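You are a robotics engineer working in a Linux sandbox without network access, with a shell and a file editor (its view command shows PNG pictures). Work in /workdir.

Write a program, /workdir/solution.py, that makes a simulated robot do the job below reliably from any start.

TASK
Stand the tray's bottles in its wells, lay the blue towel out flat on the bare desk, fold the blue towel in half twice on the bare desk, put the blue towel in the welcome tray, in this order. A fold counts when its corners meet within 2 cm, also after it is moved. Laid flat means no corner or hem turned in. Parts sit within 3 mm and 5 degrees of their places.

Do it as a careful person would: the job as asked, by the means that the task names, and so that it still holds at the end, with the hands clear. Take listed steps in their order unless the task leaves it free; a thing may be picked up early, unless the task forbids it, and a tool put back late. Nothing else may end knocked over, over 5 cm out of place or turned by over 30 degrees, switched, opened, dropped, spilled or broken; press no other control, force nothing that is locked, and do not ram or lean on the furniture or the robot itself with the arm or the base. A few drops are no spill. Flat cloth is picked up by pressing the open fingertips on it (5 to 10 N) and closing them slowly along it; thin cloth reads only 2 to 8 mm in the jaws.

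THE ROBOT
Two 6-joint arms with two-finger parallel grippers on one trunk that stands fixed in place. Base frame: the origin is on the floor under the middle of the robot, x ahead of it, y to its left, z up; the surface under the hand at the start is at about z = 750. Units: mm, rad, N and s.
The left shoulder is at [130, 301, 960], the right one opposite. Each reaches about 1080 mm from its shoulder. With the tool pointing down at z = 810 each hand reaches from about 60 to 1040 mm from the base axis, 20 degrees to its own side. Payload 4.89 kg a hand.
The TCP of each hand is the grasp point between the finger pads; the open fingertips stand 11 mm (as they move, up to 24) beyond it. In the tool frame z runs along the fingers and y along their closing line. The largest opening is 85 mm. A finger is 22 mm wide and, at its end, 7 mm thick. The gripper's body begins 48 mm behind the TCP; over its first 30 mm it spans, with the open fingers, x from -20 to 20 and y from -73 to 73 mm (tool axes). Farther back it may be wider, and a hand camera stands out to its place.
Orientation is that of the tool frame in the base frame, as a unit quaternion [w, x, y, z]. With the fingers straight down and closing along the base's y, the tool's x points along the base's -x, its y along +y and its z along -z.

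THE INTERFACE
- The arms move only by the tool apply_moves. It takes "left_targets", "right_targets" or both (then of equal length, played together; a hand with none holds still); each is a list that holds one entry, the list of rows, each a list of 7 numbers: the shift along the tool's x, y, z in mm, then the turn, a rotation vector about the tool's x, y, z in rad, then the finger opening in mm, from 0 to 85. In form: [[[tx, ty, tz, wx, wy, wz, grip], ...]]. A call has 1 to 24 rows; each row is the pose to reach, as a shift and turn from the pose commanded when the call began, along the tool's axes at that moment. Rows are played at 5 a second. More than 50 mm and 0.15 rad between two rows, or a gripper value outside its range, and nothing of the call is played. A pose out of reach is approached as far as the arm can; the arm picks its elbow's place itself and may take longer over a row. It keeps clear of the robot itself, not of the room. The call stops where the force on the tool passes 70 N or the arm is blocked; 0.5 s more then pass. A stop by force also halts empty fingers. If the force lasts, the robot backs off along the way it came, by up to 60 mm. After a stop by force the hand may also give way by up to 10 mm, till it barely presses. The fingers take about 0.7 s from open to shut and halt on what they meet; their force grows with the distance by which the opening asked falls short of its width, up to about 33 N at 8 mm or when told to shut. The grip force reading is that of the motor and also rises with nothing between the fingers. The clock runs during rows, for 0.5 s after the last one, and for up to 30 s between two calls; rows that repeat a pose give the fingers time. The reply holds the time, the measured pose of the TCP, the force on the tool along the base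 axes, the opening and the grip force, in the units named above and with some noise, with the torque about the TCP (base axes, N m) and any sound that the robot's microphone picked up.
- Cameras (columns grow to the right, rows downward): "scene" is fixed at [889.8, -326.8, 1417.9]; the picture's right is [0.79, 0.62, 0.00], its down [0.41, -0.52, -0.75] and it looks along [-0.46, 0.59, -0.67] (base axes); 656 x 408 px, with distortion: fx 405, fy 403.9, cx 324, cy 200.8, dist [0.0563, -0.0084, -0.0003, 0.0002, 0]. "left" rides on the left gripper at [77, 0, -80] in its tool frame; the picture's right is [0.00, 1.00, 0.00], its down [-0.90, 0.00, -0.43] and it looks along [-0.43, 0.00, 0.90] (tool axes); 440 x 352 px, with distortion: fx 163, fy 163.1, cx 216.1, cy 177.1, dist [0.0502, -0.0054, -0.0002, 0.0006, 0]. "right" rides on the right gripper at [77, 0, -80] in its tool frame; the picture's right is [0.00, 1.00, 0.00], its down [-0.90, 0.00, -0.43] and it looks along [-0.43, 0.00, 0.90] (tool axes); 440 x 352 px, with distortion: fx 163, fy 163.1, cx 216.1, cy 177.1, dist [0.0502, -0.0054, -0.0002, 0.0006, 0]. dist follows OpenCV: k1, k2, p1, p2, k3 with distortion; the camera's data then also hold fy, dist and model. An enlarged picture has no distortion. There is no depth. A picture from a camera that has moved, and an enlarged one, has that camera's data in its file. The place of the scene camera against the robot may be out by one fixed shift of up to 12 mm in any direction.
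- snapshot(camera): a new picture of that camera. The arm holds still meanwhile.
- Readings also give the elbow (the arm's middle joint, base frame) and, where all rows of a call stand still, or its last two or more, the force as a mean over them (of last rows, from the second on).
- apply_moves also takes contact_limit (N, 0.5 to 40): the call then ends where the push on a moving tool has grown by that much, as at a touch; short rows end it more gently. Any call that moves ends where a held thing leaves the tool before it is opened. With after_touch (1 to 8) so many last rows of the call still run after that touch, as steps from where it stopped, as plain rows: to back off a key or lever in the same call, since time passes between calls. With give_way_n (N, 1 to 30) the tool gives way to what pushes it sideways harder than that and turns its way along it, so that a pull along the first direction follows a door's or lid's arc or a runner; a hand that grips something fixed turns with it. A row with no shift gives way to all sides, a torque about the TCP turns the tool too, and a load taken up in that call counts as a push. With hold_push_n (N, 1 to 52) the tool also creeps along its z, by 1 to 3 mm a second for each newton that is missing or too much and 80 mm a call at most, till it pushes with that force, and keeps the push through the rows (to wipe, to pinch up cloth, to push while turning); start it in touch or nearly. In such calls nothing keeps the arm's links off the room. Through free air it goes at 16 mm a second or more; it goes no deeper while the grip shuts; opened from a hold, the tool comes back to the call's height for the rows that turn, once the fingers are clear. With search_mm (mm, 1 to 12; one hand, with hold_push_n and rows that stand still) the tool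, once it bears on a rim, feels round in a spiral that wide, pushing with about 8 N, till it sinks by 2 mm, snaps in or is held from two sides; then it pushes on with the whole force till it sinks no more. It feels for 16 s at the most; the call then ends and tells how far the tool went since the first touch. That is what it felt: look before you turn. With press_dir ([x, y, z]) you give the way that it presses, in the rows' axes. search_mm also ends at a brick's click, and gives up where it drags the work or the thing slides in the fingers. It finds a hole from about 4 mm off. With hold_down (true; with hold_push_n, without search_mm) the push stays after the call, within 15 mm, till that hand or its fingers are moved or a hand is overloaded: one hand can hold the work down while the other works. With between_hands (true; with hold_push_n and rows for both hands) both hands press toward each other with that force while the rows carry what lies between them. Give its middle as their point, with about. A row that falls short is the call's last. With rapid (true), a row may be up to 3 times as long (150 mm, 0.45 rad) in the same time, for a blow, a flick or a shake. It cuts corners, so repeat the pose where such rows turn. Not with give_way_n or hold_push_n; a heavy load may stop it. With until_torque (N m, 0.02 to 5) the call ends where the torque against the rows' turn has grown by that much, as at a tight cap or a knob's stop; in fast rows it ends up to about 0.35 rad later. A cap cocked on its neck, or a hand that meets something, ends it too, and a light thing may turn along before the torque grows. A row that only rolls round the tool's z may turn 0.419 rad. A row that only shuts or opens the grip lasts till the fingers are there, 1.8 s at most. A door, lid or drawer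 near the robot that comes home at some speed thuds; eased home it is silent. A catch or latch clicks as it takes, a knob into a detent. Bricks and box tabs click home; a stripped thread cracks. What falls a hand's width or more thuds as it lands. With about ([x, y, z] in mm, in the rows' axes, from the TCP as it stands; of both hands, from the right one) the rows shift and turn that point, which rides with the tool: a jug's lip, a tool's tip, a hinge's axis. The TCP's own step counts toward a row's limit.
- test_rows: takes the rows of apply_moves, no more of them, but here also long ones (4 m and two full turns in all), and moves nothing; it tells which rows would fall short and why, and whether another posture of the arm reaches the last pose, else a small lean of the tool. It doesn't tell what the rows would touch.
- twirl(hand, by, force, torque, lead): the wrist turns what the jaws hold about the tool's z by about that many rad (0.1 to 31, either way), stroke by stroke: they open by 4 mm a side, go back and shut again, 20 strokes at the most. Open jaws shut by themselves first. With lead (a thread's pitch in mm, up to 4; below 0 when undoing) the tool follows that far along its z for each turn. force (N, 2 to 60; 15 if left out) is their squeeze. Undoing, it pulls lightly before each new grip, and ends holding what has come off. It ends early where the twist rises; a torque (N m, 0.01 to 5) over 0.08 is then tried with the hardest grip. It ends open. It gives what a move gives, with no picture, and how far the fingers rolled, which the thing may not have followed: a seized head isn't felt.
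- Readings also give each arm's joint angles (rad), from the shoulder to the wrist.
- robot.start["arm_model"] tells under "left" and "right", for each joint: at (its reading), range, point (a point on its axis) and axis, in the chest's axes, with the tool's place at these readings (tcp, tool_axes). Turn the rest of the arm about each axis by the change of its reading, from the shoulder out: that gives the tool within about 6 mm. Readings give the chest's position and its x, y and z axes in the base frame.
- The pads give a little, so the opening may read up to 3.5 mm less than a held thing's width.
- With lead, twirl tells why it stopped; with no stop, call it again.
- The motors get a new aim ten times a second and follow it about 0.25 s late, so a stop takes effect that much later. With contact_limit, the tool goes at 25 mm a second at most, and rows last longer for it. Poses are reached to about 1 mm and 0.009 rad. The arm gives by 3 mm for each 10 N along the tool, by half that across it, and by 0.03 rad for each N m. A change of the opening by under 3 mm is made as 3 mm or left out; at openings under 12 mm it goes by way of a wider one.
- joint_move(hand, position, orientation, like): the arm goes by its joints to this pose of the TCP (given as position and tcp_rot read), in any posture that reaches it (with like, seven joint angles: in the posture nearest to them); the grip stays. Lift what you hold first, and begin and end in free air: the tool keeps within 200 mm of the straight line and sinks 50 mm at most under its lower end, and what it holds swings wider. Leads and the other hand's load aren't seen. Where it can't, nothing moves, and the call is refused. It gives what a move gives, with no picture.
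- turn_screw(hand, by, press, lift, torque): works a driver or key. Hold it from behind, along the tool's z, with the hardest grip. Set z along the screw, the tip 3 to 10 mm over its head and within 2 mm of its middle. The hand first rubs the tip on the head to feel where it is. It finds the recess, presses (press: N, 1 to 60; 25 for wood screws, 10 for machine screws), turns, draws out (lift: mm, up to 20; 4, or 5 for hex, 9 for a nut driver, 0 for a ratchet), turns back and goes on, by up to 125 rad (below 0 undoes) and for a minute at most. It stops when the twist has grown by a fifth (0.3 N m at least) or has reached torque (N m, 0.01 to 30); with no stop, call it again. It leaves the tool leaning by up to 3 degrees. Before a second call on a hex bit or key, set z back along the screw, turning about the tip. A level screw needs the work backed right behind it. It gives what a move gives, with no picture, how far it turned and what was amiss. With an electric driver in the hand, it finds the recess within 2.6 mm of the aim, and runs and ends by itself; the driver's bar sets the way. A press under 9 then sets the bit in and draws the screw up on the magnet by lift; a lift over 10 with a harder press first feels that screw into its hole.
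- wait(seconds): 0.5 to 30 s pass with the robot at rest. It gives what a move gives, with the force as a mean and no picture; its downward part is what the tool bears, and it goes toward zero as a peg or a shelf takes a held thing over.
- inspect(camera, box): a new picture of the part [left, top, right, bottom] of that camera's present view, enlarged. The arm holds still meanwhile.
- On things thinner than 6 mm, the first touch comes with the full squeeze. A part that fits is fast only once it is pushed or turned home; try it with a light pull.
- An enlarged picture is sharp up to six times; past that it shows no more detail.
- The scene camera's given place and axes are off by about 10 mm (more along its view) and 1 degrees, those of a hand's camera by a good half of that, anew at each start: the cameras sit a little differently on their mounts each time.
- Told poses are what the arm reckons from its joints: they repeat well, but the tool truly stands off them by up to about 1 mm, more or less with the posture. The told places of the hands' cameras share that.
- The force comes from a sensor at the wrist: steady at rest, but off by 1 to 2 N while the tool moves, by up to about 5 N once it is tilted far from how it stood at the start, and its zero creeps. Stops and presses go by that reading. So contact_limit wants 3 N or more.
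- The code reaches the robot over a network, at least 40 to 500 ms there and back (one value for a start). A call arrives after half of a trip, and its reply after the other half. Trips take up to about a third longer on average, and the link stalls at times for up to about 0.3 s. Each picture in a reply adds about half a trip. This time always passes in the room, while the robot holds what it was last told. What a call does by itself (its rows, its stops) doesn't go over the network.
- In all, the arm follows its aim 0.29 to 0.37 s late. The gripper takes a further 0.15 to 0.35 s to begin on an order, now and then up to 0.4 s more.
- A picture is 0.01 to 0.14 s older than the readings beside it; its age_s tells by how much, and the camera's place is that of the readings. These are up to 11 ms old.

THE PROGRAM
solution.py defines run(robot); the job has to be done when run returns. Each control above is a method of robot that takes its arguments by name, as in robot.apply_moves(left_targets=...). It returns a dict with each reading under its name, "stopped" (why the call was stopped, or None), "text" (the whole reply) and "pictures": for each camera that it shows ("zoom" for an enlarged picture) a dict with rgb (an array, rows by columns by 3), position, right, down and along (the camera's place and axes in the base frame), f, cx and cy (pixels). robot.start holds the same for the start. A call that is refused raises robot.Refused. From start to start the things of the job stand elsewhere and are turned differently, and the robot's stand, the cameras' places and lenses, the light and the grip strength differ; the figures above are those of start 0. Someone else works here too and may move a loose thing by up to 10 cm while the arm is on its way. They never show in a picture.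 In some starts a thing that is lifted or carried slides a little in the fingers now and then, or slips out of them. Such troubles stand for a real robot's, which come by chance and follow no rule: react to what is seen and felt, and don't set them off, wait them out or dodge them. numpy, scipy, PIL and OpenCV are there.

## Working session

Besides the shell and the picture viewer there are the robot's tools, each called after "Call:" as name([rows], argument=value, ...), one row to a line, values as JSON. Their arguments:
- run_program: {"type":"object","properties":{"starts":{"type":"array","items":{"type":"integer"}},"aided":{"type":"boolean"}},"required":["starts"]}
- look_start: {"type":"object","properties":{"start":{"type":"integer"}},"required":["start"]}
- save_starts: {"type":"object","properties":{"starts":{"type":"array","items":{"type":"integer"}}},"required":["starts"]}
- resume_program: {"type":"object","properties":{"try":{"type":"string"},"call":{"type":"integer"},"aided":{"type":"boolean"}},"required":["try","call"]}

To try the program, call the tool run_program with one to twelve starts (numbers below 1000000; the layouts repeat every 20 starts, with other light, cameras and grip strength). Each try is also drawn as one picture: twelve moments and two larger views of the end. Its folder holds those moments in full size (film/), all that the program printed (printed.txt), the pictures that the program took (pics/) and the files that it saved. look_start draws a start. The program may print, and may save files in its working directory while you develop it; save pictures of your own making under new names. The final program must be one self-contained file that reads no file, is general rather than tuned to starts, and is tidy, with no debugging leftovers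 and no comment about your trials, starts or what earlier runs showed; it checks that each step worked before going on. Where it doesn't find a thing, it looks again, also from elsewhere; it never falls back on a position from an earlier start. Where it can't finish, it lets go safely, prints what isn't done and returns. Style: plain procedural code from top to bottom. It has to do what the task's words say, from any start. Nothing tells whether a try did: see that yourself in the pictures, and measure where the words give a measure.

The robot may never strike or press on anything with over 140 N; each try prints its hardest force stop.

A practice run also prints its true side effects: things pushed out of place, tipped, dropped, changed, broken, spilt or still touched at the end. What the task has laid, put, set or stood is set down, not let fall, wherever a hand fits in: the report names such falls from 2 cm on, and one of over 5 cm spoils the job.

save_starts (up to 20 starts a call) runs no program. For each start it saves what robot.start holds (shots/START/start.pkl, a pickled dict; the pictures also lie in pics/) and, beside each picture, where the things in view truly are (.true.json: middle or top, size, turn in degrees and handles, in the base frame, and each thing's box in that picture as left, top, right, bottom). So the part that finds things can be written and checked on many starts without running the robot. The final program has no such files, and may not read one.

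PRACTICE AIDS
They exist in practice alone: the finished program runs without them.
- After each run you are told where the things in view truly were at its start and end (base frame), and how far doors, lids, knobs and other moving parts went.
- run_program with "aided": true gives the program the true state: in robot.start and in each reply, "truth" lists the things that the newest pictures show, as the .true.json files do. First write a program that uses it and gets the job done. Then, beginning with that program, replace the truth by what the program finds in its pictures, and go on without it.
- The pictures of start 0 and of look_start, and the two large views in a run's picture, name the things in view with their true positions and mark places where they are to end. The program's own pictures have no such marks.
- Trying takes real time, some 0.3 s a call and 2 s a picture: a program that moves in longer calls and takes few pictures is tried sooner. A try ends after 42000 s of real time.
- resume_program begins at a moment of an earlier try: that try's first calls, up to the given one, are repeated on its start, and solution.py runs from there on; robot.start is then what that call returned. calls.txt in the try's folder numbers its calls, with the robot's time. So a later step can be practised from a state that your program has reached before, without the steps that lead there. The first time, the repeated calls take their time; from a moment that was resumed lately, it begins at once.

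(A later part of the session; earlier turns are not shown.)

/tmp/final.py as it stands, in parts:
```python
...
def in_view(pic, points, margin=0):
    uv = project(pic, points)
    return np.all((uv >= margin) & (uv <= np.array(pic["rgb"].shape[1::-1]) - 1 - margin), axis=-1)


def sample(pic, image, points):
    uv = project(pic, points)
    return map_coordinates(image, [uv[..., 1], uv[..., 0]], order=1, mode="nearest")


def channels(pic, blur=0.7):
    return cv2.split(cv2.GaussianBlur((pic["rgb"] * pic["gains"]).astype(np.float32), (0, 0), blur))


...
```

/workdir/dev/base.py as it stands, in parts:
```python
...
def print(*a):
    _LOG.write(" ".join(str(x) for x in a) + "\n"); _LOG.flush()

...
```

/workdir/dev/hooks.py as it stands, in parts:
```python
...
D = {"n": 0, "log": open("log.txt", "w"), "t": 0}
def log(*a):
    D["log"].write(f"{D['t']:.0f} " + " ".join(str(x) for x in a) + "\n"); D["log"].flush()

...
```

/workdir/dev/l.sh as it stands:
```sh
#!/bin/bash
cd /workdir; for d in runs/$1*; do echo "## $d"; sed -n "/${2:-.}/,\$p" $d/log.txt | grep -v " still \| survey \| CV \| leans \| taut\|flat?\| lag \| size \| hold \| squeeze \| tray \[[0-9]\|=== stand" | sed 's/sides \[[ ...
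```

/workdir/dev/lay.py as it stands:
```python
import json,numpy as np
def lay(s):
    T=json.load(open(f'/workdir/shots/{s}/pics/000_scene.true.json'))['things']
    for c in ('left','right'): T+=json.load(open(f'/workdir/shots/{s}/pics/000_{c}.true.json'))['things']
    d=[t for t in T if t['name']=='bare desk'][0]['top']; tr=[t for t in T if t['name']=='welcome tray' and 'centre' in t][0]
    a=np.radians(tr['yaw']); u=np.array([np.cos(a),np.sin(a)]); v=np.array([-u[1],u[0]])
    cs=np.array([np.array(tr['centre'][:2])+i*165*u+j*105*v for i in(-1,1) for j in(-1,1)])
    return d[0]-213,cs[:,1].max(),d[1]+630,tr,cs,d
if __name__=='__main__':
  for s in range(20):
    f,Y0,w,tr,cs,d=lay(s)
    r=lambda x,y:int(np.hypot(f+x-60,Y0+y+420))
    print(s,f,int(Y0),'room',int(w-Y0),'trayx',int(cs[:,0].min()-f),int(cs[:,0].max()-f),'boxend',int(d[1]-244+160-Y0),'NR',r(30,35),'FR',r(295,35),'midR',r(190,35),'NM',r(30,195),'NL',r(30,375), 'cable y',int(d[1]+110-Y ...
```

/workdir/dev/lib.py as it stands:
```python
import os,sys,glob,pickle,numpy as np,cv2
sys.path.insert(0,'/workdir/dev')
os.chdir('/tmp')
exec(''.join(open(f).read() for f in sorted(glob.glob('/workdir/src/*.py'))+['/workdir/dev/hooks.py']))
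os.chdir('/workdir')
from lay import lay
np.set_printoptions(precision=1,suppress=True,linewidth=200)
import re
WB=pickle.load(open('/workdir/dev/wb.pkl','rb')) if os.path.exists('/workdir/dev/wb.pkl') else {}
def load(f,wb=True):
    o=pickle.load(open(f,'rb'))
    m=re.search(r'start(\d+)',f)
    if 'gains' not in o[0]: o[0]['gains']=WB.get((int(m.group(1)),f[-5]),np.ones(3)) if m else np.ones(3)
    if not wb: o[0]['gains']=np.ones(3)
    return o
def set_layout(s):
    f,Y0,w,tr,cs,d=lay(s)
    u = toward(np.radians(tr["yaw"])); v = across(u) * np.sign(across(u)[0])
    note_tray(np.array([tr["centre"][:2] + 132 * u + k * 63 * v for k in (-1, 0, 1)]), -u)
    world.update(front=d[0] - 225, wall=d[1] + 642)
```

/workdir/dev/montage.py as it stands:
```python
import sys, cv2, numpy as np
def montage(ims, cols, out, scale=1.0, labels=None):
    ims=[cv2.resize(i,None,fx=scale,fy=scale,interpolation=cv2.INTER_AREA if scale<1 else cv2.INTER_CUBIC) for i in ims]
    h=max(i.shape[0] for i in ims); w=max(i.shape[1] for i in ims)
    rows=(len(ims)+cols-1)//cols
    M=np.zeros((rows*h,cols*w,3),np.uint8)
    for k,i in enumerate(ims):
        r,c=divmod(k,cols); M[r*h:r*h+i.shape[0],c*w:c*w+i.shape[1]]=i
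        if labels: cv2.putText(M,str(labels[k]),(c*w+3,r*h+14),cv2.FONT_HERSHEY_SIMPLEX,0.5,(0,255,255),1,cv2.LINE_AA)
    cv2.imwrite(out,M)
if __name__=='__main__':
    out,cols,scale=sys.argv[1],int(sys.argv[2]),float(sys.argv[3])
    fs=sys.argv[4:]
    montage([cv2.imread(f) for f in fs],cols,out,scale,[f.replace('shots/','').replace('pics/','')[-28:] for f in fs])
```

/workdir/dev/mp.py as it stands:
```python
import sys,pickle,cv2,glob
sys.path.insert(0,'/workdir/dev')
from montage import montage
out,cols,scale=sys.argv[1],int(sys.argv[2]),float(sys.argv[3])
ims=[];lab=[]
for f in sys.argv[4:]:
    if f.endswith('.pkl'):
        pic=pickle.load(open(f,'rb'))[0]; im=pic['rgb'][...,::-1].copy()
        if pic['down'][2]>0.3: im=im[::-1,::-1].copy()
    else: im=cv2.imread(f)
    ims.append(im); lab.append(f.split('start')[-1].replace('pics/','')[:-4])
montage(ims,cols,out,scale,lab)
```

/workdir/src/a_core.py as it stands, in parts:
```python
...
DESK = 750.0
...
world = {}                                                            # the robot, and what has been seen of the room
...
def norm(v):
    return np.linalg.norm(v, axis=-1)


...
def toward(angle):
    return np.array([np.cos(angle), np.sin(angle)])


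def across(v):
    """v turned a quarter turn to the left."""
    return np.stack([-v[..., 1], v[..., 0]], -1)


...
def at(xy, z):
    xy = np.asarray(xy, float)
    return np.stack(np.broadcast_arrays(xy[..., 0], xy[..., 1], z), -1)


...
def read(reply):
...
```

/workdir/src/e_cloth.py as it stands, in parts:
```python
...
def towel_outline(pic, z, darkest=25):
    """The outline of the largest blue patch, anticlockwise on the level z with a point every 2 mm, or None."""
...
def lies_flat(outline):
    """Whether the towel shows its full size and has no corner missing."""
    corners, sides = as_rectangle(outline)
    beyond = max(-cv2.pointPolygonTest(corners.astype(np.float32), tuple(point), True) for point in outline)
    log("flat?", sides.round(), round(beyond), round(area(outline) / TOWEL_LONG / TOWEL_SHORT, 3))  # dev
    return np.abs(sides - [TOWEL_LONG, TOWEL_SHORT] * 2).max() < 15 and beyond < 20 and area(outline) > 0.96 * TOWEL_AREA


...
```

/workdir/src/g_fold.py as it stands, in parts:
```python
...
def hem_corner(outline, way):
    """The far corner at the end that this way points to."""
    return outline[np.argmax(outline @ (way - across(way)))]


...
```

```bash
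cd /workdir; dev/l.sh 096 . 150 | grep -v "TRAY\|FOLD2\|in tray"; for s in 201 207 217 204; do echo "# $s"; grep "survey\|spread\|drag\|draw out\|trouble\|SETBACK" runs/094_start$s/log.txt | grep -v "SPREAD" | cut -c1-130; done
```

```text
## runs/096_start212
302 === second_fold 0
311 FOLD1 call 3 len 399 widths [147, 146, 147] area 0.492 top-bottom [9, -7] [6, 17] z [3, 4, 8, 8]
316 STACK [4, -1] true [[-397, 10], [0, 1], [-388, 3], [6, 17]] z [3, 4, 8, 8] XY 403 3D 403
328 pinch l[150,80,779]o=9.9
337 === even_out_on_desk 13
344 STACK [-22, 6] true [[0, 0], [7, 16], [-10, 0], [-20, 7]] z [4, 9, 16, 28] XY 29 3D 35
355 top layer l[162,370,792]o=4.0 [0.2, 1.3, 2.6]
371 STACK [-4, -5] true [[0, 1], [7, 15], [-10, 0], [-5, 1]] z [4, 9, 14, 24] XY 23 3D 24
382 top layer l[172,386,793]o=4.7 [0.6, 1.9, 4.4]
398 STACK [0, 0] true [[-1, 0], [6, 15], [-3, 3], [0, 5]] z [5, 9, 17, 26] XY 16 3D 22
417 === put_in_tray 50
434 fold gripped l[143,232,789]o=9.6 open 0.25 top 790 [[202,416,754],[205,412,770],[203,412,765],[190,423,760]] SPREAD 21
454 === even_out_in_tray 68
467 STACK [-20, -5] true [[0, 0], [4, 11], [-17, 0], [-23, -4]] z [4, 9, 15, 20] XY 30 3D 32
476 stroked [-9. 23.] 0.0 l[155,-48,794]o=50.5 [1.0, -1.1, 2.6]
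484 STACK [4, 4] true [[2, 0], [19, 15], [6, 8], [2, 6]] z [5, 8, 15, 20] XY 23 3D 24
# 201
162 survey 36 open 0.3 top 823 [[187,128,753],[255,20,753],[174,-34,791],[72,165,753]]
162 drag [[173,-56],[140,55]]
193 survey 35 open 0.29 top 824 [[194,132,753],[264,25,753],[156,-3,753],[72,165,753]]
193 drag [[267,-19],[140,55]]
222 survey 35 open 0.29 top 821 [[195,132,753],[204,15,792],[139,-1,753],[71,166,753]]
222 spread False 374 [[80,188],[191,11]] stalls 0
270 trouble stopped in row 6 (left hand): the held thing left the tool; the commanded pose is now the measured one l[-20,467,1068]
289 survey 45 open 0.36 top 812 [[78,118,765],[219,38,809],[136,23,769],[-29,74,701]]
289 drag [[-19,-31],[80,55]]
317 survey 37 open 0.29 top 812 [[62,105,763],[217,36,808],[131,23,765],[-7,21,753]]
317 drag [[-11,20],[80,55]]
343 survey 34 open 0.27 top 812 [[75,130,762],[214,37,807],[129,33,764],[30,66,753]]
343 draw out
383 survey 43 open 0.38 top 787 [[148,175,758],[166,113,753],[84,136,761],[98,457,753]]
383 spread False 859 [[121,441],[109,149]] stalls 0
455 survey 113 open 0.98 top 766 [[43,415,753],[36,16,753],[331,27,760],[319,412,753]]
455 spread True 970 [[68,400],[60,32]] stalls 0
516 survey 116 open 0.99 top 759 [[22,424,753],[22,36,753],[315,32,759],[315,429,753]]
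518 survey 116 open 0.99 top 759 [[22,424,753],[22,36,753],[315,32,759],[315,429,753]]
579 survey 59 open 0.51 top 773 [[201,421,753],[203,24,753],[206,23,764],[207,420,758]] PAIRS 11
# 207
147 survey 36 open 0.3 top 822 [[221,251,753],[289,140,753],[222,90,755],[106,285,753]]
147 spread False 43 [[219,118],[114,306]] stalls 0
212 survey 58 open 0.5 top 798 [[58,217,753],[248,58,754],[272,8,772],[275,332,790]]
212 drag [[58,217],[84,55]]
225 trouble stopped in row 1 (left hand): the held thing left the tool; the commanded pose is now the measured one l[85,215,780]o=
233 survey 60 open 0.52 top 798 [[51,218,753],[248,58,754],[271,9,772],[288,383,761]]
233 drag [[248,29],[140,55]]
255 survey 54 open 0.46 top 800 [[51,218,753],[238,55,754],[121,14,757],[298,336,774]]
255 spread False 401 [[287,324],[267,44]] stalls 0
318 survey 60 open 0.52 top 791 [[93,305,753],[260,37,754],[120,108,753],[363,403,774]]
318 spread False 547 [[146,115],[347,392]] stalls 1
378 survey 115 open 0.98 top 759 [[35,409,753],[40,13,753],[333,28,758],[323,414,753]]
379 survey 115 open 0.98 top 759 [[35,409,753],[40,13,753],[333,28,758],[323,414,753]]
427 survey 59 open 0.5 top 781 [[192,420,753],[200,25,755],[207,22,763],[203,419,754]] PAIRS 11
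448 survey 36 open 0.32 top 790 [[192,425,753],[251,212,753],[193,402,765],[203,424,754]]
448 SETBACK the second fold is askew l[180,318,1069]o=85.1 r[-37,-920,1059]o=84.8
453 survey 38 open 0.32 top 790 [[192,425,753],[251,212,753],[193,402,765],[203,424,754]]
453 drag [[202,157],[140,55]]
479 survey 39 open 0.33 top 789 [[235,268,753],[186,35,753],[225,241,765],[245,262,754]]
479 spread False 453 [[119,306],[129,36]] stalls 0
537 survey 58 open 0.49 top 792 [[181,331,759],[294,14,778],[75,153,757],[186,386,758]]
537 spread False 77 [[201,369],[102,150]] stalls 0
601 survey 116 open 1.0 top 771 [[34,423,753],[18,26,753],[304,21,771],[329,406,753]]
602 survey 117 open 1.0 top 771 [[34,423,753],[18,26,753],[304,21,771],[329,406,753]]
650 survey 59 open 0.5 top 781 [[196,423,754],[197,25,755],[203,25,764],[207,420,759]] PAIRS 12
# 217
159 survey 35 open 0.29 top 822 [[185,133,753],[256,23,753],[182,-35,755],[76,172,753]]
159 spread False 82 [[183,-9],[92,184]] stalls 0
206 trouble the towel slipped out of the jaws l[89,408,1090]o=3.9 r[85,33,1087]o=0.0
224 survey 32 open 0.26 top 817 [[265,457,753],[46,329,754],[134,405,758],[219,453,775]]
224 drag [[47,330],[80,55]]
264 survey 32 open 0.27 top 813 [[166,332,765],[80,4,761],[91,114,758],[79,209,769]]
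264 spread False 472 [[150,316],[81,27]] stalls 0
328 survey 30 open 0.26 top 813 [[254,412,753],[256,43,753],[230,157,795],[293,262,753]]
328 drag [[223,73],[140,55]]
357 survey 43 open 0.37 top 794 [[244,401,753],[143,37,753],[138,125,763],[293,262,753]]
357 spread True 1129 [[161,30],[282,352]] stalls 1
423 survey 60 open 0.51 top 792 [[88,447,753],[99,52,755],[56,127,752],[263,383,753]]
423 spread False 843 [[84,78],[236,382]] stalls 0
487 survey 95 open 0.81 top 781 [[42,347,753],[134,-38,755],[174,78,758],[335,403,753]]
487 spread True 934 [[69,338],[154,-18]] stalls 0
538 survey 117 open 1.0 top 759 [[18,422,753],[22,32,753],[314,25,759],[315,424,753]]
540 survey 117 open 1.0 top 759 [[18,422,753],[22,32,753],[314,25,759],[315,424,753]]
592 survey 59 open 0.5 top 783 [[197,424,753],[204,27,755],[210,25,769],[203,422,759]] PAIRS 15
# 204
137 survey 33 open 0.28 top 821 [[198,255,753],[266,143,753],[201,92,754],[86,291,753]]
137 spread False 39 [[248,122],[105,305]] stalls 0
202 survey 71 open 0.61 top 782 [[71,327,753],[257,-18,757],[124,164,753],[333,461,754]]
202 spread True 875 [[101,325],[270,6]] stalls 0
270 survey 112 open 0.97 top 759 [[18,395,753],[33,15,753],[316,22,753],[311,420,753]]
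270 spread True 931 [[45,380],[57,33]] stalls 0
322 survey 116 open 1.0 top 758 [[339,421,753],[336,30,753],[41,31,753],[44,429,756]]
323 survey 116 open 1.0 top 758 [[339,421,753],[336,30,753],[41,31,753],[44,429,756]]
368 survey 58 open 0.5 top 780 [[205,423,758],[207,27,758],[202,27,753],[197,424,753]] PAIRS 9
429 SETBACK the towel is no longer where it was l[202,412,869]o=0.0 r[-35,-820,1062]o=85.3
442 SETBACK the towel is no longer where it was l[203,412,869]o=0.0 r[-35,-820,1062]o=50.4
456 SETBACK the towel is no longer where it was l[203,411,869]o=0.0 r[-35,-820,1062]o=50.4
470 SETBACK the towel is no longer where it was l[204,412,869]o=0.0 r[-35,-820,1062]o=50.4
```

```bash
cd /workdir && grep "still\|CV\|SETB" runs/094_start204/log.txt | tail -24 | tr '\n' ';' | cut -c1-1200; echo; grep -B3 SETB runs/094_start202/log.txt; grep -h " still " runs/09[0-9]*/log.txt | awk '{print $3}' | sort -n | uniq -c | tr '\n' ';'; ls runs/094_start204/{19,20}*.pkl; python3 dev/mp.py view/a.png 2 1.5 runs/096*/005_l.pkl $(ls runs/094_start204/{19,20}*.pkl | tail -3)
```

```text
371 still 0;394 CV desk 187 648.0 638.3 -0.0236 0.9997 770.0;399 still 0;426 CV desk 199 647.9 636.9 -0.0225 0.9997 770.0;429 still 20;429 SETBACK the towel is no longer where it was l[202,412,869]o=0.0 r[-35,-820,1062]o=85.3;440 CV desk 207 648.1 636.8 -0.0221 0.9998 770.0;442 still 38;442 SETBACK the towel is no longer where it was l[203,412,869]o=0.0 r[-35,-820,1062]o=50.4;454 CV desk 215 648.2 636.9 -0.0222 0.9998 770.0;456 still 44;456 SETBACK the towel is no longer where it was l[203,411,869]o=0.0 r[-35,-820,1062]o=50.4;468 CV desk 223 648.9 636.3 -0.0206 0.9998 770.0;470 still 41;470 SETBACK the towel is no longer where it was l[204,412,869]o=0.0 r[-35,-820,1062]o=50.4;481 CV desk 231 648.8 635.9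 -0.0253 0.9997 770.0;484 still 13;508 still 0;548 CV tray 263 631.7 206.5 -0.0769 0.997 776.0;550 still 0;565 CV tray 273 631.0 211.5 -0.0743 0.9972 776.0;567 still 1;582 CV tray 283 629.8 216.0 -0.0704 0.9975 776.0;585 still 5;

410 CV desk 193 700.7 688.9 -0.0133 0.9999 770.0
410 STACK [-2, -2] true [[3, 4], [2, -1], [1, -6], [-2, -1]] z [3, 8, 17, 26] XY 10 3D 24
412 still 27
412 SETBACK the towel is no longer where it was l[208,414,869]o=0.0 r[-85,-874,1060]o=85.3
    343 0;      4 1;      3 3;      1 5;      1 7;      1 9;      1 13;      1 14;      1 15;      1 17;      1 19;      1 20;      1 27;      1 38;      1 41;      1 44;runs/094_start204/197_l.pkl
runs/094_start204/199_l.pkl
runs/094_start204/201_l.pkl
runs/094_start204/205_l.pkl
runs/094_start204/207_l.pkl
runs/094_start204/209_l.pkl
```

View /workdir/view/a.png

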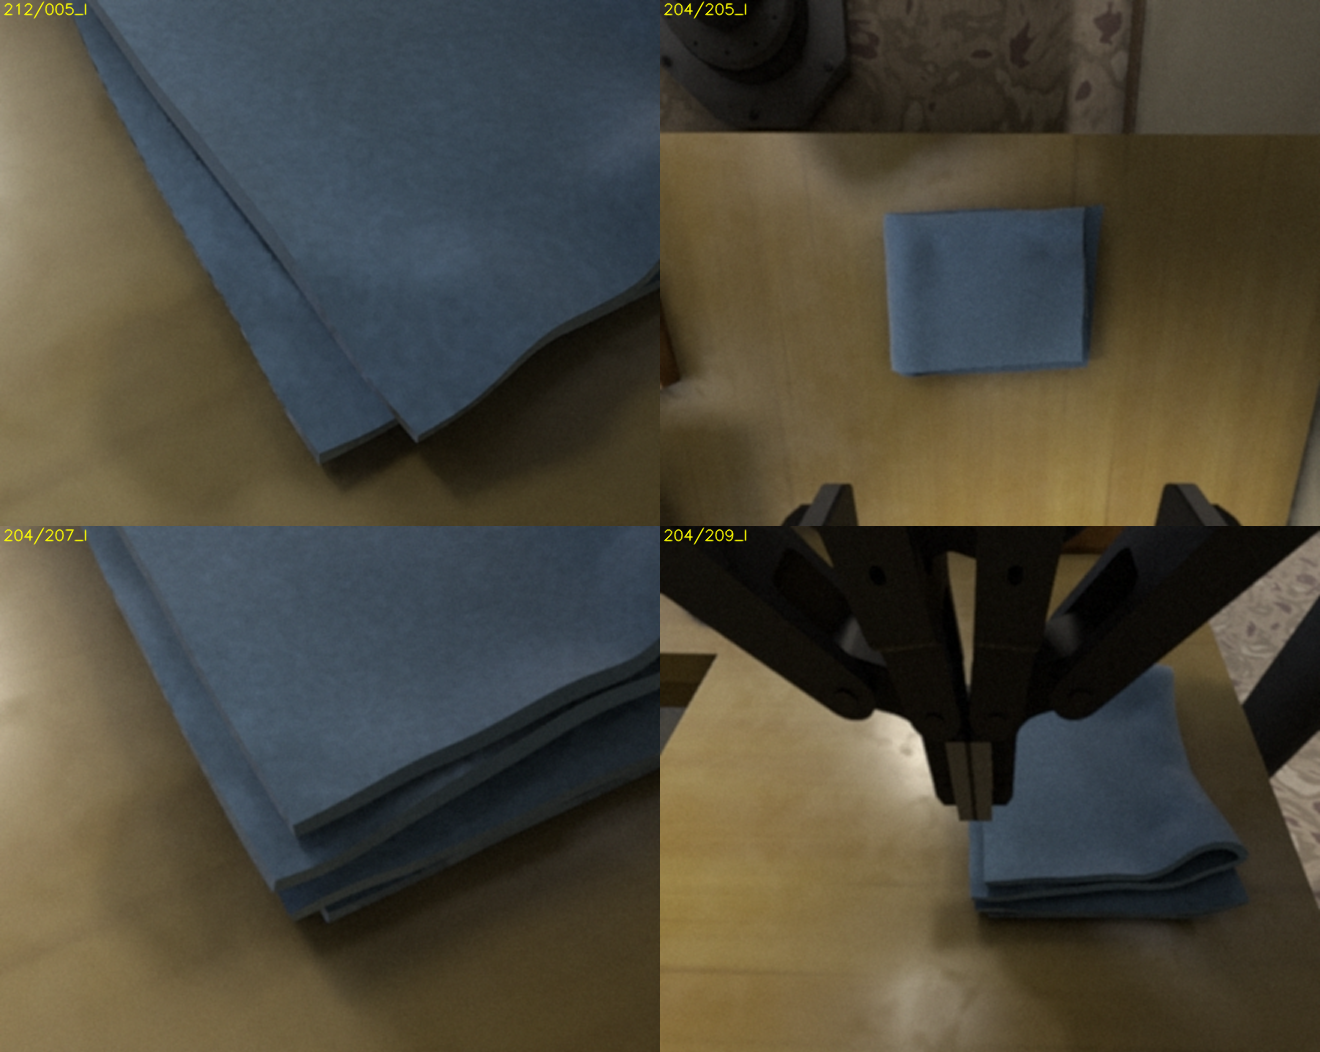

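```bash
cd /workdir && cat > dev/cvev.py <<'E'
exec(open('/workdir/dev/lib.py').read())
def cvset():
    if os.path.exists('/tmp/cv.pkl'): return pickle.load(open('/tmp/cv.pkl','rb'))
    S=[]
    for d in sorted(glob.glob('runs/*')):
        if not os.path.exists(d+'/log.txt'): continue
        for l in open(d+'/log.txt'):
            m=re.search(r' CV (f1l|desk|tray) ',l)
            if not m: continue
            n,*v=l.split()[3:]; v=np.array(v,float); way=v[2:4]
            try: pic,tr,hd,w=load(f'{d}/{int(n):03d}_l.pkl')
            except Exception: continue
            floor=756 if m.group(1)=='tray' else 750
            o=towel_outline(pic,floor+4,8)
            if o is None: continue
            c=hem_corner(o,way)
            C=np.array([t for t in tr if t['name']=='blue towel'][0]['own_corners']); C=C[norm(C[:,:2]-c)<100]
            if not len(C): continue
            S.append((f'{d}/{int(n):03d}_l.pkl',m.group(1),pic,c,way,floor+(12 if m.group(1)=='f1l' else 26),C[np.argmax(C[:,2])]))
    pickle.dump(S,open('/tmp/cv.pkl','wb')); return S
def variant(pic,corner,way,z,wb,wc,thr,sig=0.5):
    alongs, sides = np.arange(-75, 25, 0.33)[:, None, None], np.arange(26, -50, -0.33)[:, None]
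    rays = corner + alongs * way + (sides - alongs / 2) * across(way)
    size = pic["f"] / norm(pic["position"] - at(corner, z))
    r,g,b=np.log(np.array(channels(pic))+8)
    sharpness = size * sum(gaussian_gradient_magnitude(x, sig * size, mode="nearest") for x in (wb*b,wc*(b-r)))
    edges = (sample(pic, sharpness, at(rays, z)) > thr) & in_view(pic, at(rays, z), 4)
    edges[-1] = True
    first = median_filter(edges.argmax(0), 15, mode="nearest")
    count = np.r_[first[3:] - first[:-3] > 9, True].argmax() + 1
    D['b']=rays[first,np.arange(len(first))],count,sharpness
    return hem_corner(rays[np.minimum(first[:count] + 5, len(rays) - 1), np.arange(count)], way)
if __name__=='__main__':
    S=cvset(); print(len(S))
    for par in eval(sys.argv[1]):
        E=np.array([(variant(pic,c,way,z,*par)-t[:2])@np.c_[way,across(way)] for f,k,pic,c,way,z,t in S])
        e=norm(E-np.median(E,0)); print(par,np.median(E,0),np.percentile(e,[50,90,97,100]),(e>4).sum(),(e>8).sum(),[round(x) for x,s in zip(e,S) if s[1]=='f1l'])
        if len(sys.argv)>2: print([(s[0][5:],x.round().tolist()) for s,x,n in zip(S,E,e) if n>5])
E
python3 dev/cvev.py "[(1,0,.11),(1,0,.08),(1,0,.06),(1,1,.11),(1,1,.09),(1,2,.13),(1,2,.11),(1,3,.16),(1,3,.14),(.5,2,.09)]"
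cat > /tmp/t2.py <<'E'
exec(open('/workdir/dev/lib.py').read())
def cnt(pic,h,k,c,shift=0):
    outline, eye, level = world["outline"]+shift, world["eye"], world["level"]
    inside = outline + 0.6 * across(np.roll(outline, -5, 0) - np.roll(outline, 5, 0))
    depths = np.array([cv2.pointPolygonTest(outline.astype(np.float32), tuple(point), True) for point in inside])
    inside = at(inside[(depths > 9) & (norm(outline - h[:2]) < 170)], level)
    r, _, b = channels(pic)
    heights = np.arange(0, 80, 10) if level == DESK + 4 and not lies_flat(outline) else np.zeros(1)
    points = inside + (eye - inside) * heights[:, None, None] / (eye[2] - level)
    wood = (sample(pic, r - k * b, points) > c) & in_view(pic, points)
    return wood.all(0).sum()
R=[]
for f in sorted(glob.glob('runs/09[14]*/*.pkl')+glob.glob('runs/076*/*.pkl')):
    pic,tr,hd,w=load(f)
    if 'eye' not in w or not 215<pic['f']<235: continue
    world.update(w); h=hd['left' if f[-5]=='l' else 'right']['p']; s=25*toward(np.random.rand()*7)
    R.append([cnt(pic,h,k,c,sh) for sh in (0,s) for k,c in ((1.4,6),(1.5,10),(1.6,10))])
R=np.array(R); print(len(R)); print(np.percentile(R,[5,25,50,95,99,100],axis=0))
E
python3 /tmp/t2.py
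```

```text
397
(1, 0, 0.11) [ 0.5 -0.3] [ 1.6  4.1 10.1 23.1] 41 16 [15, 1, 1, 1, 18]
(1, 0, 0.08) [ 0.3 -0.1] [ 1.6  4.2 13.8 22.1] 45 18 [15, 2, 2, 1, 2]
(1, 0, 0.06) [0.  0.2] [ 1.8 12.7 40.6 66.1] 82 61 [3, 2, 10, 2, 2]
(1, 1, 0.11) [0.3 0.1] [ 1.4  3.3  7.4 15.4] 28 12 [15, 1, 2, 1, 2]
(1, 1, 0.09) [0.2 0.2] [ 1.5  3.4 13.5 16.6] 30 17 [16, 2, 2, 2, 2]
(1, 2, 0.13) [0.2 0.2] [ 1.4  3.3 10.  15.5] 25 13 [16, 2, 2, 2, 2]
(1, 2, 0.11) [0.2 0.3] [ 1.5  3.4 13.8 52.6] 30 21 [16, 1, 2, 2, 2]
(1, 3, 0.16) [0.2 0.3] [ 1.4  3.3  7.5 15.6] 24 12 [16, 2, 2, 2, 2]
(1, 3, 0.14) [0.2 0.3] [ 1.4  3.4 14.9 52.9] 32 23 [16, 1, 2, 1, 2]
(0.5, 2, 0.09) [0.2 0.3] [ 1.4  3.3 13.1 52.6] 26 15 [16, 1, 2, 1, 2]
655
[[  0.    0.    0.    0.    0.    0. ]
 [  0.    0.    0.    0.    0.    0. ]
 [  0.    0.    0.   20.    7.    0. ]
 [  3.    0.    0.   93.3  82.   73.3]
 [ 15.9   0.    0.  160.  158.5 157.5]
 [ 44.    0.    0.  191.  190.  182. ]]
```

```bash
cd /workdir && wc -l src/*.py && cat src/g_fold.py
```

```text
  257 src/a_core.py
  133 src/b_see.py
  108 src/c_tray.py
  204 src/d_bottles.py
  256 src/e_cloth.py
  189 src/f_flat.py
  273 src/g_fold.py
   35 src/h_run.py
 1455 total


# ---------------------------------------------------------------- folding, and into the tray

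def midline_poses(outline):
    """Poses that pinch the towel at the middles of its short sides; None unless it lies flat along the bare desk."""
    if not (lies_flat(outline) and on_bare_desk(outline)):
        return None
    corners = as_rectangle(outline)[0]
    a, b = (corners[0] + corners[3]) / 2, (corners[1] + corners[2]) / 2
    along = unit(b - a)
    return pair_poses(a + 18 * along + [CREEP, 0], b - 18 * along + [CREEP, 0], 0) if abs(along[1]) > 0.9 else None


def fold_frame(outline, way):
    """The middle of the folded towel, its long axis that points about this way, and its length."""
    corners = as_rectangle(outline)[0]
    along = unit(corners[1] + corners[2] - corners[0] - corners[3])
    axes = np.c_[along, across(along)] * np.sign(along @ way)
    local = (outline - corners.mean(0)) @ axes
    ends, sides = local[np.abs(local[:, 1]) < 30, 0], local[np.abs(local[:, 0]) < 30, 1]
    return corners.mean(0) + axes @ [ends.max() + ends.min(), sides.max() + sides.min()] / 2, axes[:, 0], np.ptp(ends)


def check_size(outline, long, short, leeway, trouble):
    """Raises this trouble unless the outline fills a rectangle of about this size."""
    sides = sorted(cv2.minAreaRect(outline.astype(np.float32))[1], reverse=True)
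    log("size", np.round(sides), round(area(outline) / long / short, 2))  # dev
    if np.abs(np.subtract(sides, (long, short))).max() > leeway or area(outline) < 0.88 * long * short:
        raise Trouble(trouble)


def first_fold():
    """Lifts the towel by its midline, so that its halves hang together, and lays them down to one side."""
    pinch(lay_out_flat())
    span = norm(fingertips("left")[:2] - fingertips("right")[:2])
    lift(HANDS, DESK + 170)
    lay_down({"right": on_desk(75, 45), "left": on_desk(75, 45 + span)}, 133)
    let_go(HANDS, 36, toward(np.pi))


def trail(tip, way, end, axis):
    """The (point, way) steps that draw a folded towel from tip to end, so that it swings in behind and lies along the axis."""
    steps, drag = [], tip - 120 * way
    while (end - tip) @ axis > 8 and len(steps) < 70:
        aim = end - max((end - drag) @ axis - 220, 0) * axis
        tip = tip + 16 * toward(heading(way) + np.clip(3 * wrap(heading(aim - drag) - heading(way)), -1.3, 1.3))
        way = unit(tip - drag)
        drag = tip - 120 * way
        steps.append((tip, way))
    return steps


def slanted(tip, way, lean):
    """The pose of the left hand with its shut fingertips at this point, leaning ahead along the way, its jaws closing along it."""
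    R = down(heading(way) + np.pi / 2, lean, heading(-way))
    return tip - tip_length(0) * R[:, 2], R


def draw_by_fold(steps):
    """Draws the held fold through (point, way) steps, the hand leaning ahead as far as there is room."""
    leans = [next((lean for lean in np.arange(FOLD_LEAN, -0.7, -0.05) if fits("left", *slanted(*step, lean))), None) for step in steps]
    if None in leans:
        raise Trouble("there is no room for the hand on the towel's way")
    leans = [min(other + 0.08 * abs(i - j) for j, other in enumerate(leans)) for i in range(len(leans))]
    log("leans", np.round(leans[::3], 2).tolist())  # dev
    travel({"left": [(*slanted(*step, lean), None) for step, lean in zip(steps, leans)]}, speed=120)
    check_held(["left"])


def sweep_shut(p, R, width, side):
    """Rows that shut the left hand's jaws while the finger on this side stays where it is."""
    openings = np.r_[width, np.linspace(width, 0, 13), 0, 0]
    return [(p + side * (width - max(opening, 7)) / 2 * R[:, 1], R, opening) for opening in openings]


def folded_once():
    outline = survey(on_desk(140, 225), DESK + 7)
    dev_strip(outline)  # dev
    check_size(outline, TOWEL_LONG, TOWEL_SHORT / 2, 14, "the first fold is askew")
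    corner, top, _ = layer_corners(outline, DESK, 12)
    if norm(corner - top) > 11:
        raise Trouble("the corners of the first fold do not meet")
    return outline


def second_fold():
    """Pinches both layers at the right end, and lays that end on the left one."""
    first, last = far_corners(folded_once())
    way = unit(last - first)
    start, end = first + 56 * way + 58 * across(way), last - 60 * way + 54 * across(way)
    R = down(heading(way) - np.pi / 2, 0.12, heading(way))
    p = at(start, DESK + 10) - tip_length(62) * R[:, 2] - 31 * R[:, 1]
    hover({"left": (p, R)}, 62)
    move("left", p + 15 * UP)
    touch_down("left", p[2] - 10)
    play({"left": sweep_shut(hand["left"]["p"], R, 62, 1)}, hold_push_n=7, press_dir=(-R[2]).tolist())
    log("pinch", hands())  # dev
    if hand["left"]["opening"] < 6:
        raise Trouble("the jaws did not catch both layers")
    lean = next((lean for lean in (0.3, 0.2, 0.1) if fits("left", *slanted(at(end + 10 * way, DESK + 27), -way, -lean))), 0)
    arc = [slanted(at(start + part * (end - start), DESK + z), -way, -lean * part) + (None,)
           for part, z in ((0.08, 50), (0.25, 105), (0.5, 140), (0.8, 84), (1, 27))]
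    travel({"left": arc}, speed=100, rest=1)
    log("hold", hands())  # dev
    move("left", grip=40, rest=3)
    move("left", *slanted(at(end + 65 * way, DESK + 27), -way, 0.25 - lean), speed=60)


def hem_corner(outline, way):
    """The far corner at the end that this way points to."""
    return outline[np.argmax(outline @ (way - across(way)))]


def look_at_hems(target):
    """A slanted close-up of the folded towel's corner."""
    views = [(yaw, lean) for lean in (-0.28, -0.2, -0.12, 0) for yaw in (-2.0, -1.8, -1.6)]
    return look_at("left", target, 190, 62, *next((view for view in views if fits("left", *view_pose(target, 190, *view))), views[-1]))


def top_corner(pic, corner, way, z):
    """The top layer's corner: slanted rays from within the towel meet its border first, which is followed till it turns or ends."""
    alongs, sides = np.arange(-75, 25, 0.33)[:, None, None], np.arange(26, -50, -0.33)[:, None]
    rays = corner + alongs * way + (sides - alongs / 2) * across(way)
    size = pic["f"] / norm(pic["position"] - at(corner, z))
    sharpness = size * gaussian_gradient_magnitude(np.log(channels(pic)[2] + 8), 0.5 * size, mode="nearest")
    edges = (sample(pic, sharpness, at(rays, z)) > 0.11) & in_view(pic, at(rays, z), 4)
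    edges[-1] = True
    first = median_filter(edges.argmax(0), 15, mode="nearest")
    count = np.r_[first[3:] - first[:-3] > 9, True].argmax() + 1
    dev_border(rays[first, np.arange(len(first))], count, sharpness)  # dev
    return hem_corner(rays[np.minimum(first[:count] + 5, len(rays) - 1), np.arange(count)], way)


def draw_top_layer(corner, way, lag, deeper):
    """Pinches the top layer's end beside this corner of it, draws it on by as much as it lags, and pats it down."""
    shift = lag * min(1, 25 / norm(lag))
    R = down(heading(way) - np.pi / 2)
    p = at(corner - 10 * way + 40 * across(way), DESK + 17.5 - deeper + tip_length(40))
    hover({"left": (p, R)}, 40)
    move("left", p, speed=60)
    play({"left": [(q + (tip_length(opening) - tip_length(40)) * UP, R, opening) for q, _, opening in sweep_shut(p, R, 40, -1)]})
    log("top layer", hands(), D["last"]["left_force"])  # dev
    p = hand["left"]["p"]
    travel({"left": [(p + at(part * shift, z), None, None) for part, z in ((0, 25), (1, 25), (1, 4))]}, speed=60)
    move("left", grip=40, rest=3)
    pat = corner + shift - 14 * way + 18 * across(way)
    travel({"left": [(p + at(shift + 20 * way, 20), None, None), (at(pat, 840), None, None), (at(pat, 815), None, 0)]}, speed=80, rest=3)
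    touch_down("left", DESK + 20, 12)


def upright(p, way):
    """The left hand pointing down with its jaws across the way, its camera on the side where there is room."""
    R = down(heading(way) - np.pi)
    return R if fits("left", p, R) else down(heading(way))


def pat_corner(corner, way, floor):
    """Presses the tip of the top layer, which tends to stand up, onto the others."""
    spots = [at(corner + out * (0.7 * way - across(way)), floor + 20 + tip_length(0)) for out in (0, 5)]
    R = upright(spots[-1] - 10 * UP, way)
    hover({"left": (spots[0], R)}, 0)
    for spot in spots:
        while not room_for_fingers(spot[:2], R, 0) and norm(spot[:2] - corner) < 15:
            spot = spot - at(way, 0)
        travel({"left": [rise("left", spot[2] + 15), (spot + 15 * UP, None, None)]}, speed=100)
        touch_down("left", floor + 15, 14)


def stroke_top_layer(corner, way, lag, deeper):
    """Slides the top layer over the others; the more it lags, the firmer the stroke, to take the next layer along."""
    shift = lag * min(1.3, 25 / norm(lag))
    p = at(corner - 25 * way + 44 * across(way), TRAY_FLOOR + 15 + tip_length(50))
    R = upright(p + at(shift, 0), way)
    hover({"left": (p, R)}, 50)
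    move("left", p + 25 * UP)
    touch_down("left", TRAY_FLOOR + 10, 3)
    move("left", hand["left"]["p"] + np.interp(norm(lag), [18, 34], [1.6 - deeper, -1]) * UP, rest=2)
    move("left", hand["left"]["p"] + at(shift, 0), speed=40, rest=2)
    log("stroked", shift.round(), deeper, hands(), D["last"]["left_force"])  # dev


def layer_corners(outline, floor, thickness=26):
    """The corner of the lower layers and that of the top layer, at the towel's left end, and the way along it to that end."""
    way = fold_frame(outline, toward(np.pi / 2))[1]
    corner = hem_corner(outline, way)
    pic = look_at_hems(at(corner - 20 * way + 15 * across(way), floor + thickness - 6))
    log("CV", "f1l" if thickness < 20 else "desk" if floor == DESK else "tray", D["n"] - 1, *np.round(corner, 1), *np.round(way, 4), floor + 20)  # dev
    seen = towel_outline(pic, floor + 4, 8)
    if seen is None or norm(hem_corner(seen, way) - corner) > 32:
        raise Moved("the towel is no longer where it was")
    corner = hem_corner(seen, way)
    top = top_corner(pic, corner, way, floor + thickness)
    dev_stack(corner, top, way, floor)  # dev
    return corner, top, way


def bring_corners_together(look, floor, shift_top_layer):
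    """Brings the top layer up to the corner of the others: it runs round the outside of the fold, and so lags behind."""
    last_gap, deeper = np.inf, 0.0
    for attempt in range(14):
        corner, top, way = layer_corners(look(), floor)
        lag = corner + way + 3 * across(way) - top
        if norm(lag) < np.interp(attempt, [4, 10], [8, 16]):
            return pat_corner(top, way, floor)
        if norm(lag) > last_gap - 3:
            deeper = min(deeper + 0.8, 1.6)
        last_gap = norm(lag)
        shift_top_layer(top, way, lag, deeper)
    raise Trouble("the towel's corners do not meet")


def folded_on_desk():
    outline = survey(on_desk(140, 320), DESK + 12)
    fold_report("FOLD2", outline, toward(-np.pi / 2))  # dev
    check_size(outline, TOWEL_LONG / 2, TOWEL_SHORT / 2, 18, "the second fold is askew")
    return outline


def even_out_on_desk():
    bring_corners_together(folded_on_desk, DESK, draw_top_layer)


def take_by_fold(fold, way):
    """Slides one finger of the slanted left hand under the last fold, and grips it."""
    for lean in FOLD_LEAN - np.array([0, 0.1, 0.2]):
        R = slanted(np.zeros(3), way, lean)[1]
        lower_tip = tip_length(44) * R[:, 2] - 29 * R[:, 1] * np.sign(R[2, 1])
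        start = at(fold + 24 * way, DESK + 1.5) - lower_tip
        if fits("left", start + 75 * UP, R) and fits("left", start + 8 * UP, R):
            break
    else:
        raise Trouble("the folded towel lies out of reach")
    hover({"left": (start, R)}, 44)
    move("left", start + 15 * UP)
    touch_down("left", start[2] - 6)
    move("left", hand["left"]["p"] + 2 * UP)
    move("left", hand["left"]["p"] - at(30 * way, 0), speed=40)
    move("left", grip=0, rest=2)
    log("fold gripped", hands(), towel_truth())  # dev
    check_held(["left"])


def put_in_tray():
    """Draws the towel by its fold over the tray's rim, and high over the bottles if they stand in its way."""
    axis = world["tray"]["axis"]
    inward = -axis * np.sign(axis[1])
    over_bottles = inward @ axis > 0
    heights = ([0, 15, 55, 290, 400], [41, 65, 135, 135, 40]) if over_bottles else ([0, 30, 290, 330], [41, 55, 55, 28])
    middle, way, length = fold_frame(folded_on_desk(), inward)
    take_by_fold(middle + length / 2 * way, way)
    end = compartment() + (65 if over_bottles else 63) * inward
    steps = trail(fingertips("left")[:2], way, end, inward)[:-1] + [(end, inward)]
    draw_by_fold([(at(tip, DESK + np.interp((end - tip) @ inward, *heights)), way) for tip, way in steps])
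    move("left", grip=28, rest=3)
    along = hand["left"]["R"][:, 2]
    move("left", *slanted(fingertips("left") - 60 * along, inward, min(np.arccos(-along[2]), 0.55)), speed=80)
    travel({"left": [rise("left", 950)]})


def folded_in_tray():
    outline = survey(compartment(), TRAY_FLOOR + 12)
    fold_report("TRAY", outline, toward(-np.pi / 2))  # dev
    log("in tray", ((as_rectangle(outline)[0] - compartment()) @ tray_axes()).round().tolist())  # dev
    check_size(outline, TOWEL_LONG / 2, TOWEL_SHORT / 2, 30, "the towel has come unfolded")
    if np.any(np.abs((outline - compartment()) @ tray_axes()) > COMPARTMENT_HALF + 6):
        raise Trouble("the towel lies on the tray's rim")
    return outline


def even_out_in_tray():
    bring_corners_together(folded_in_tray, TRAY_FLOOR, stroke_top_layer)
    folded_in_tray()
```

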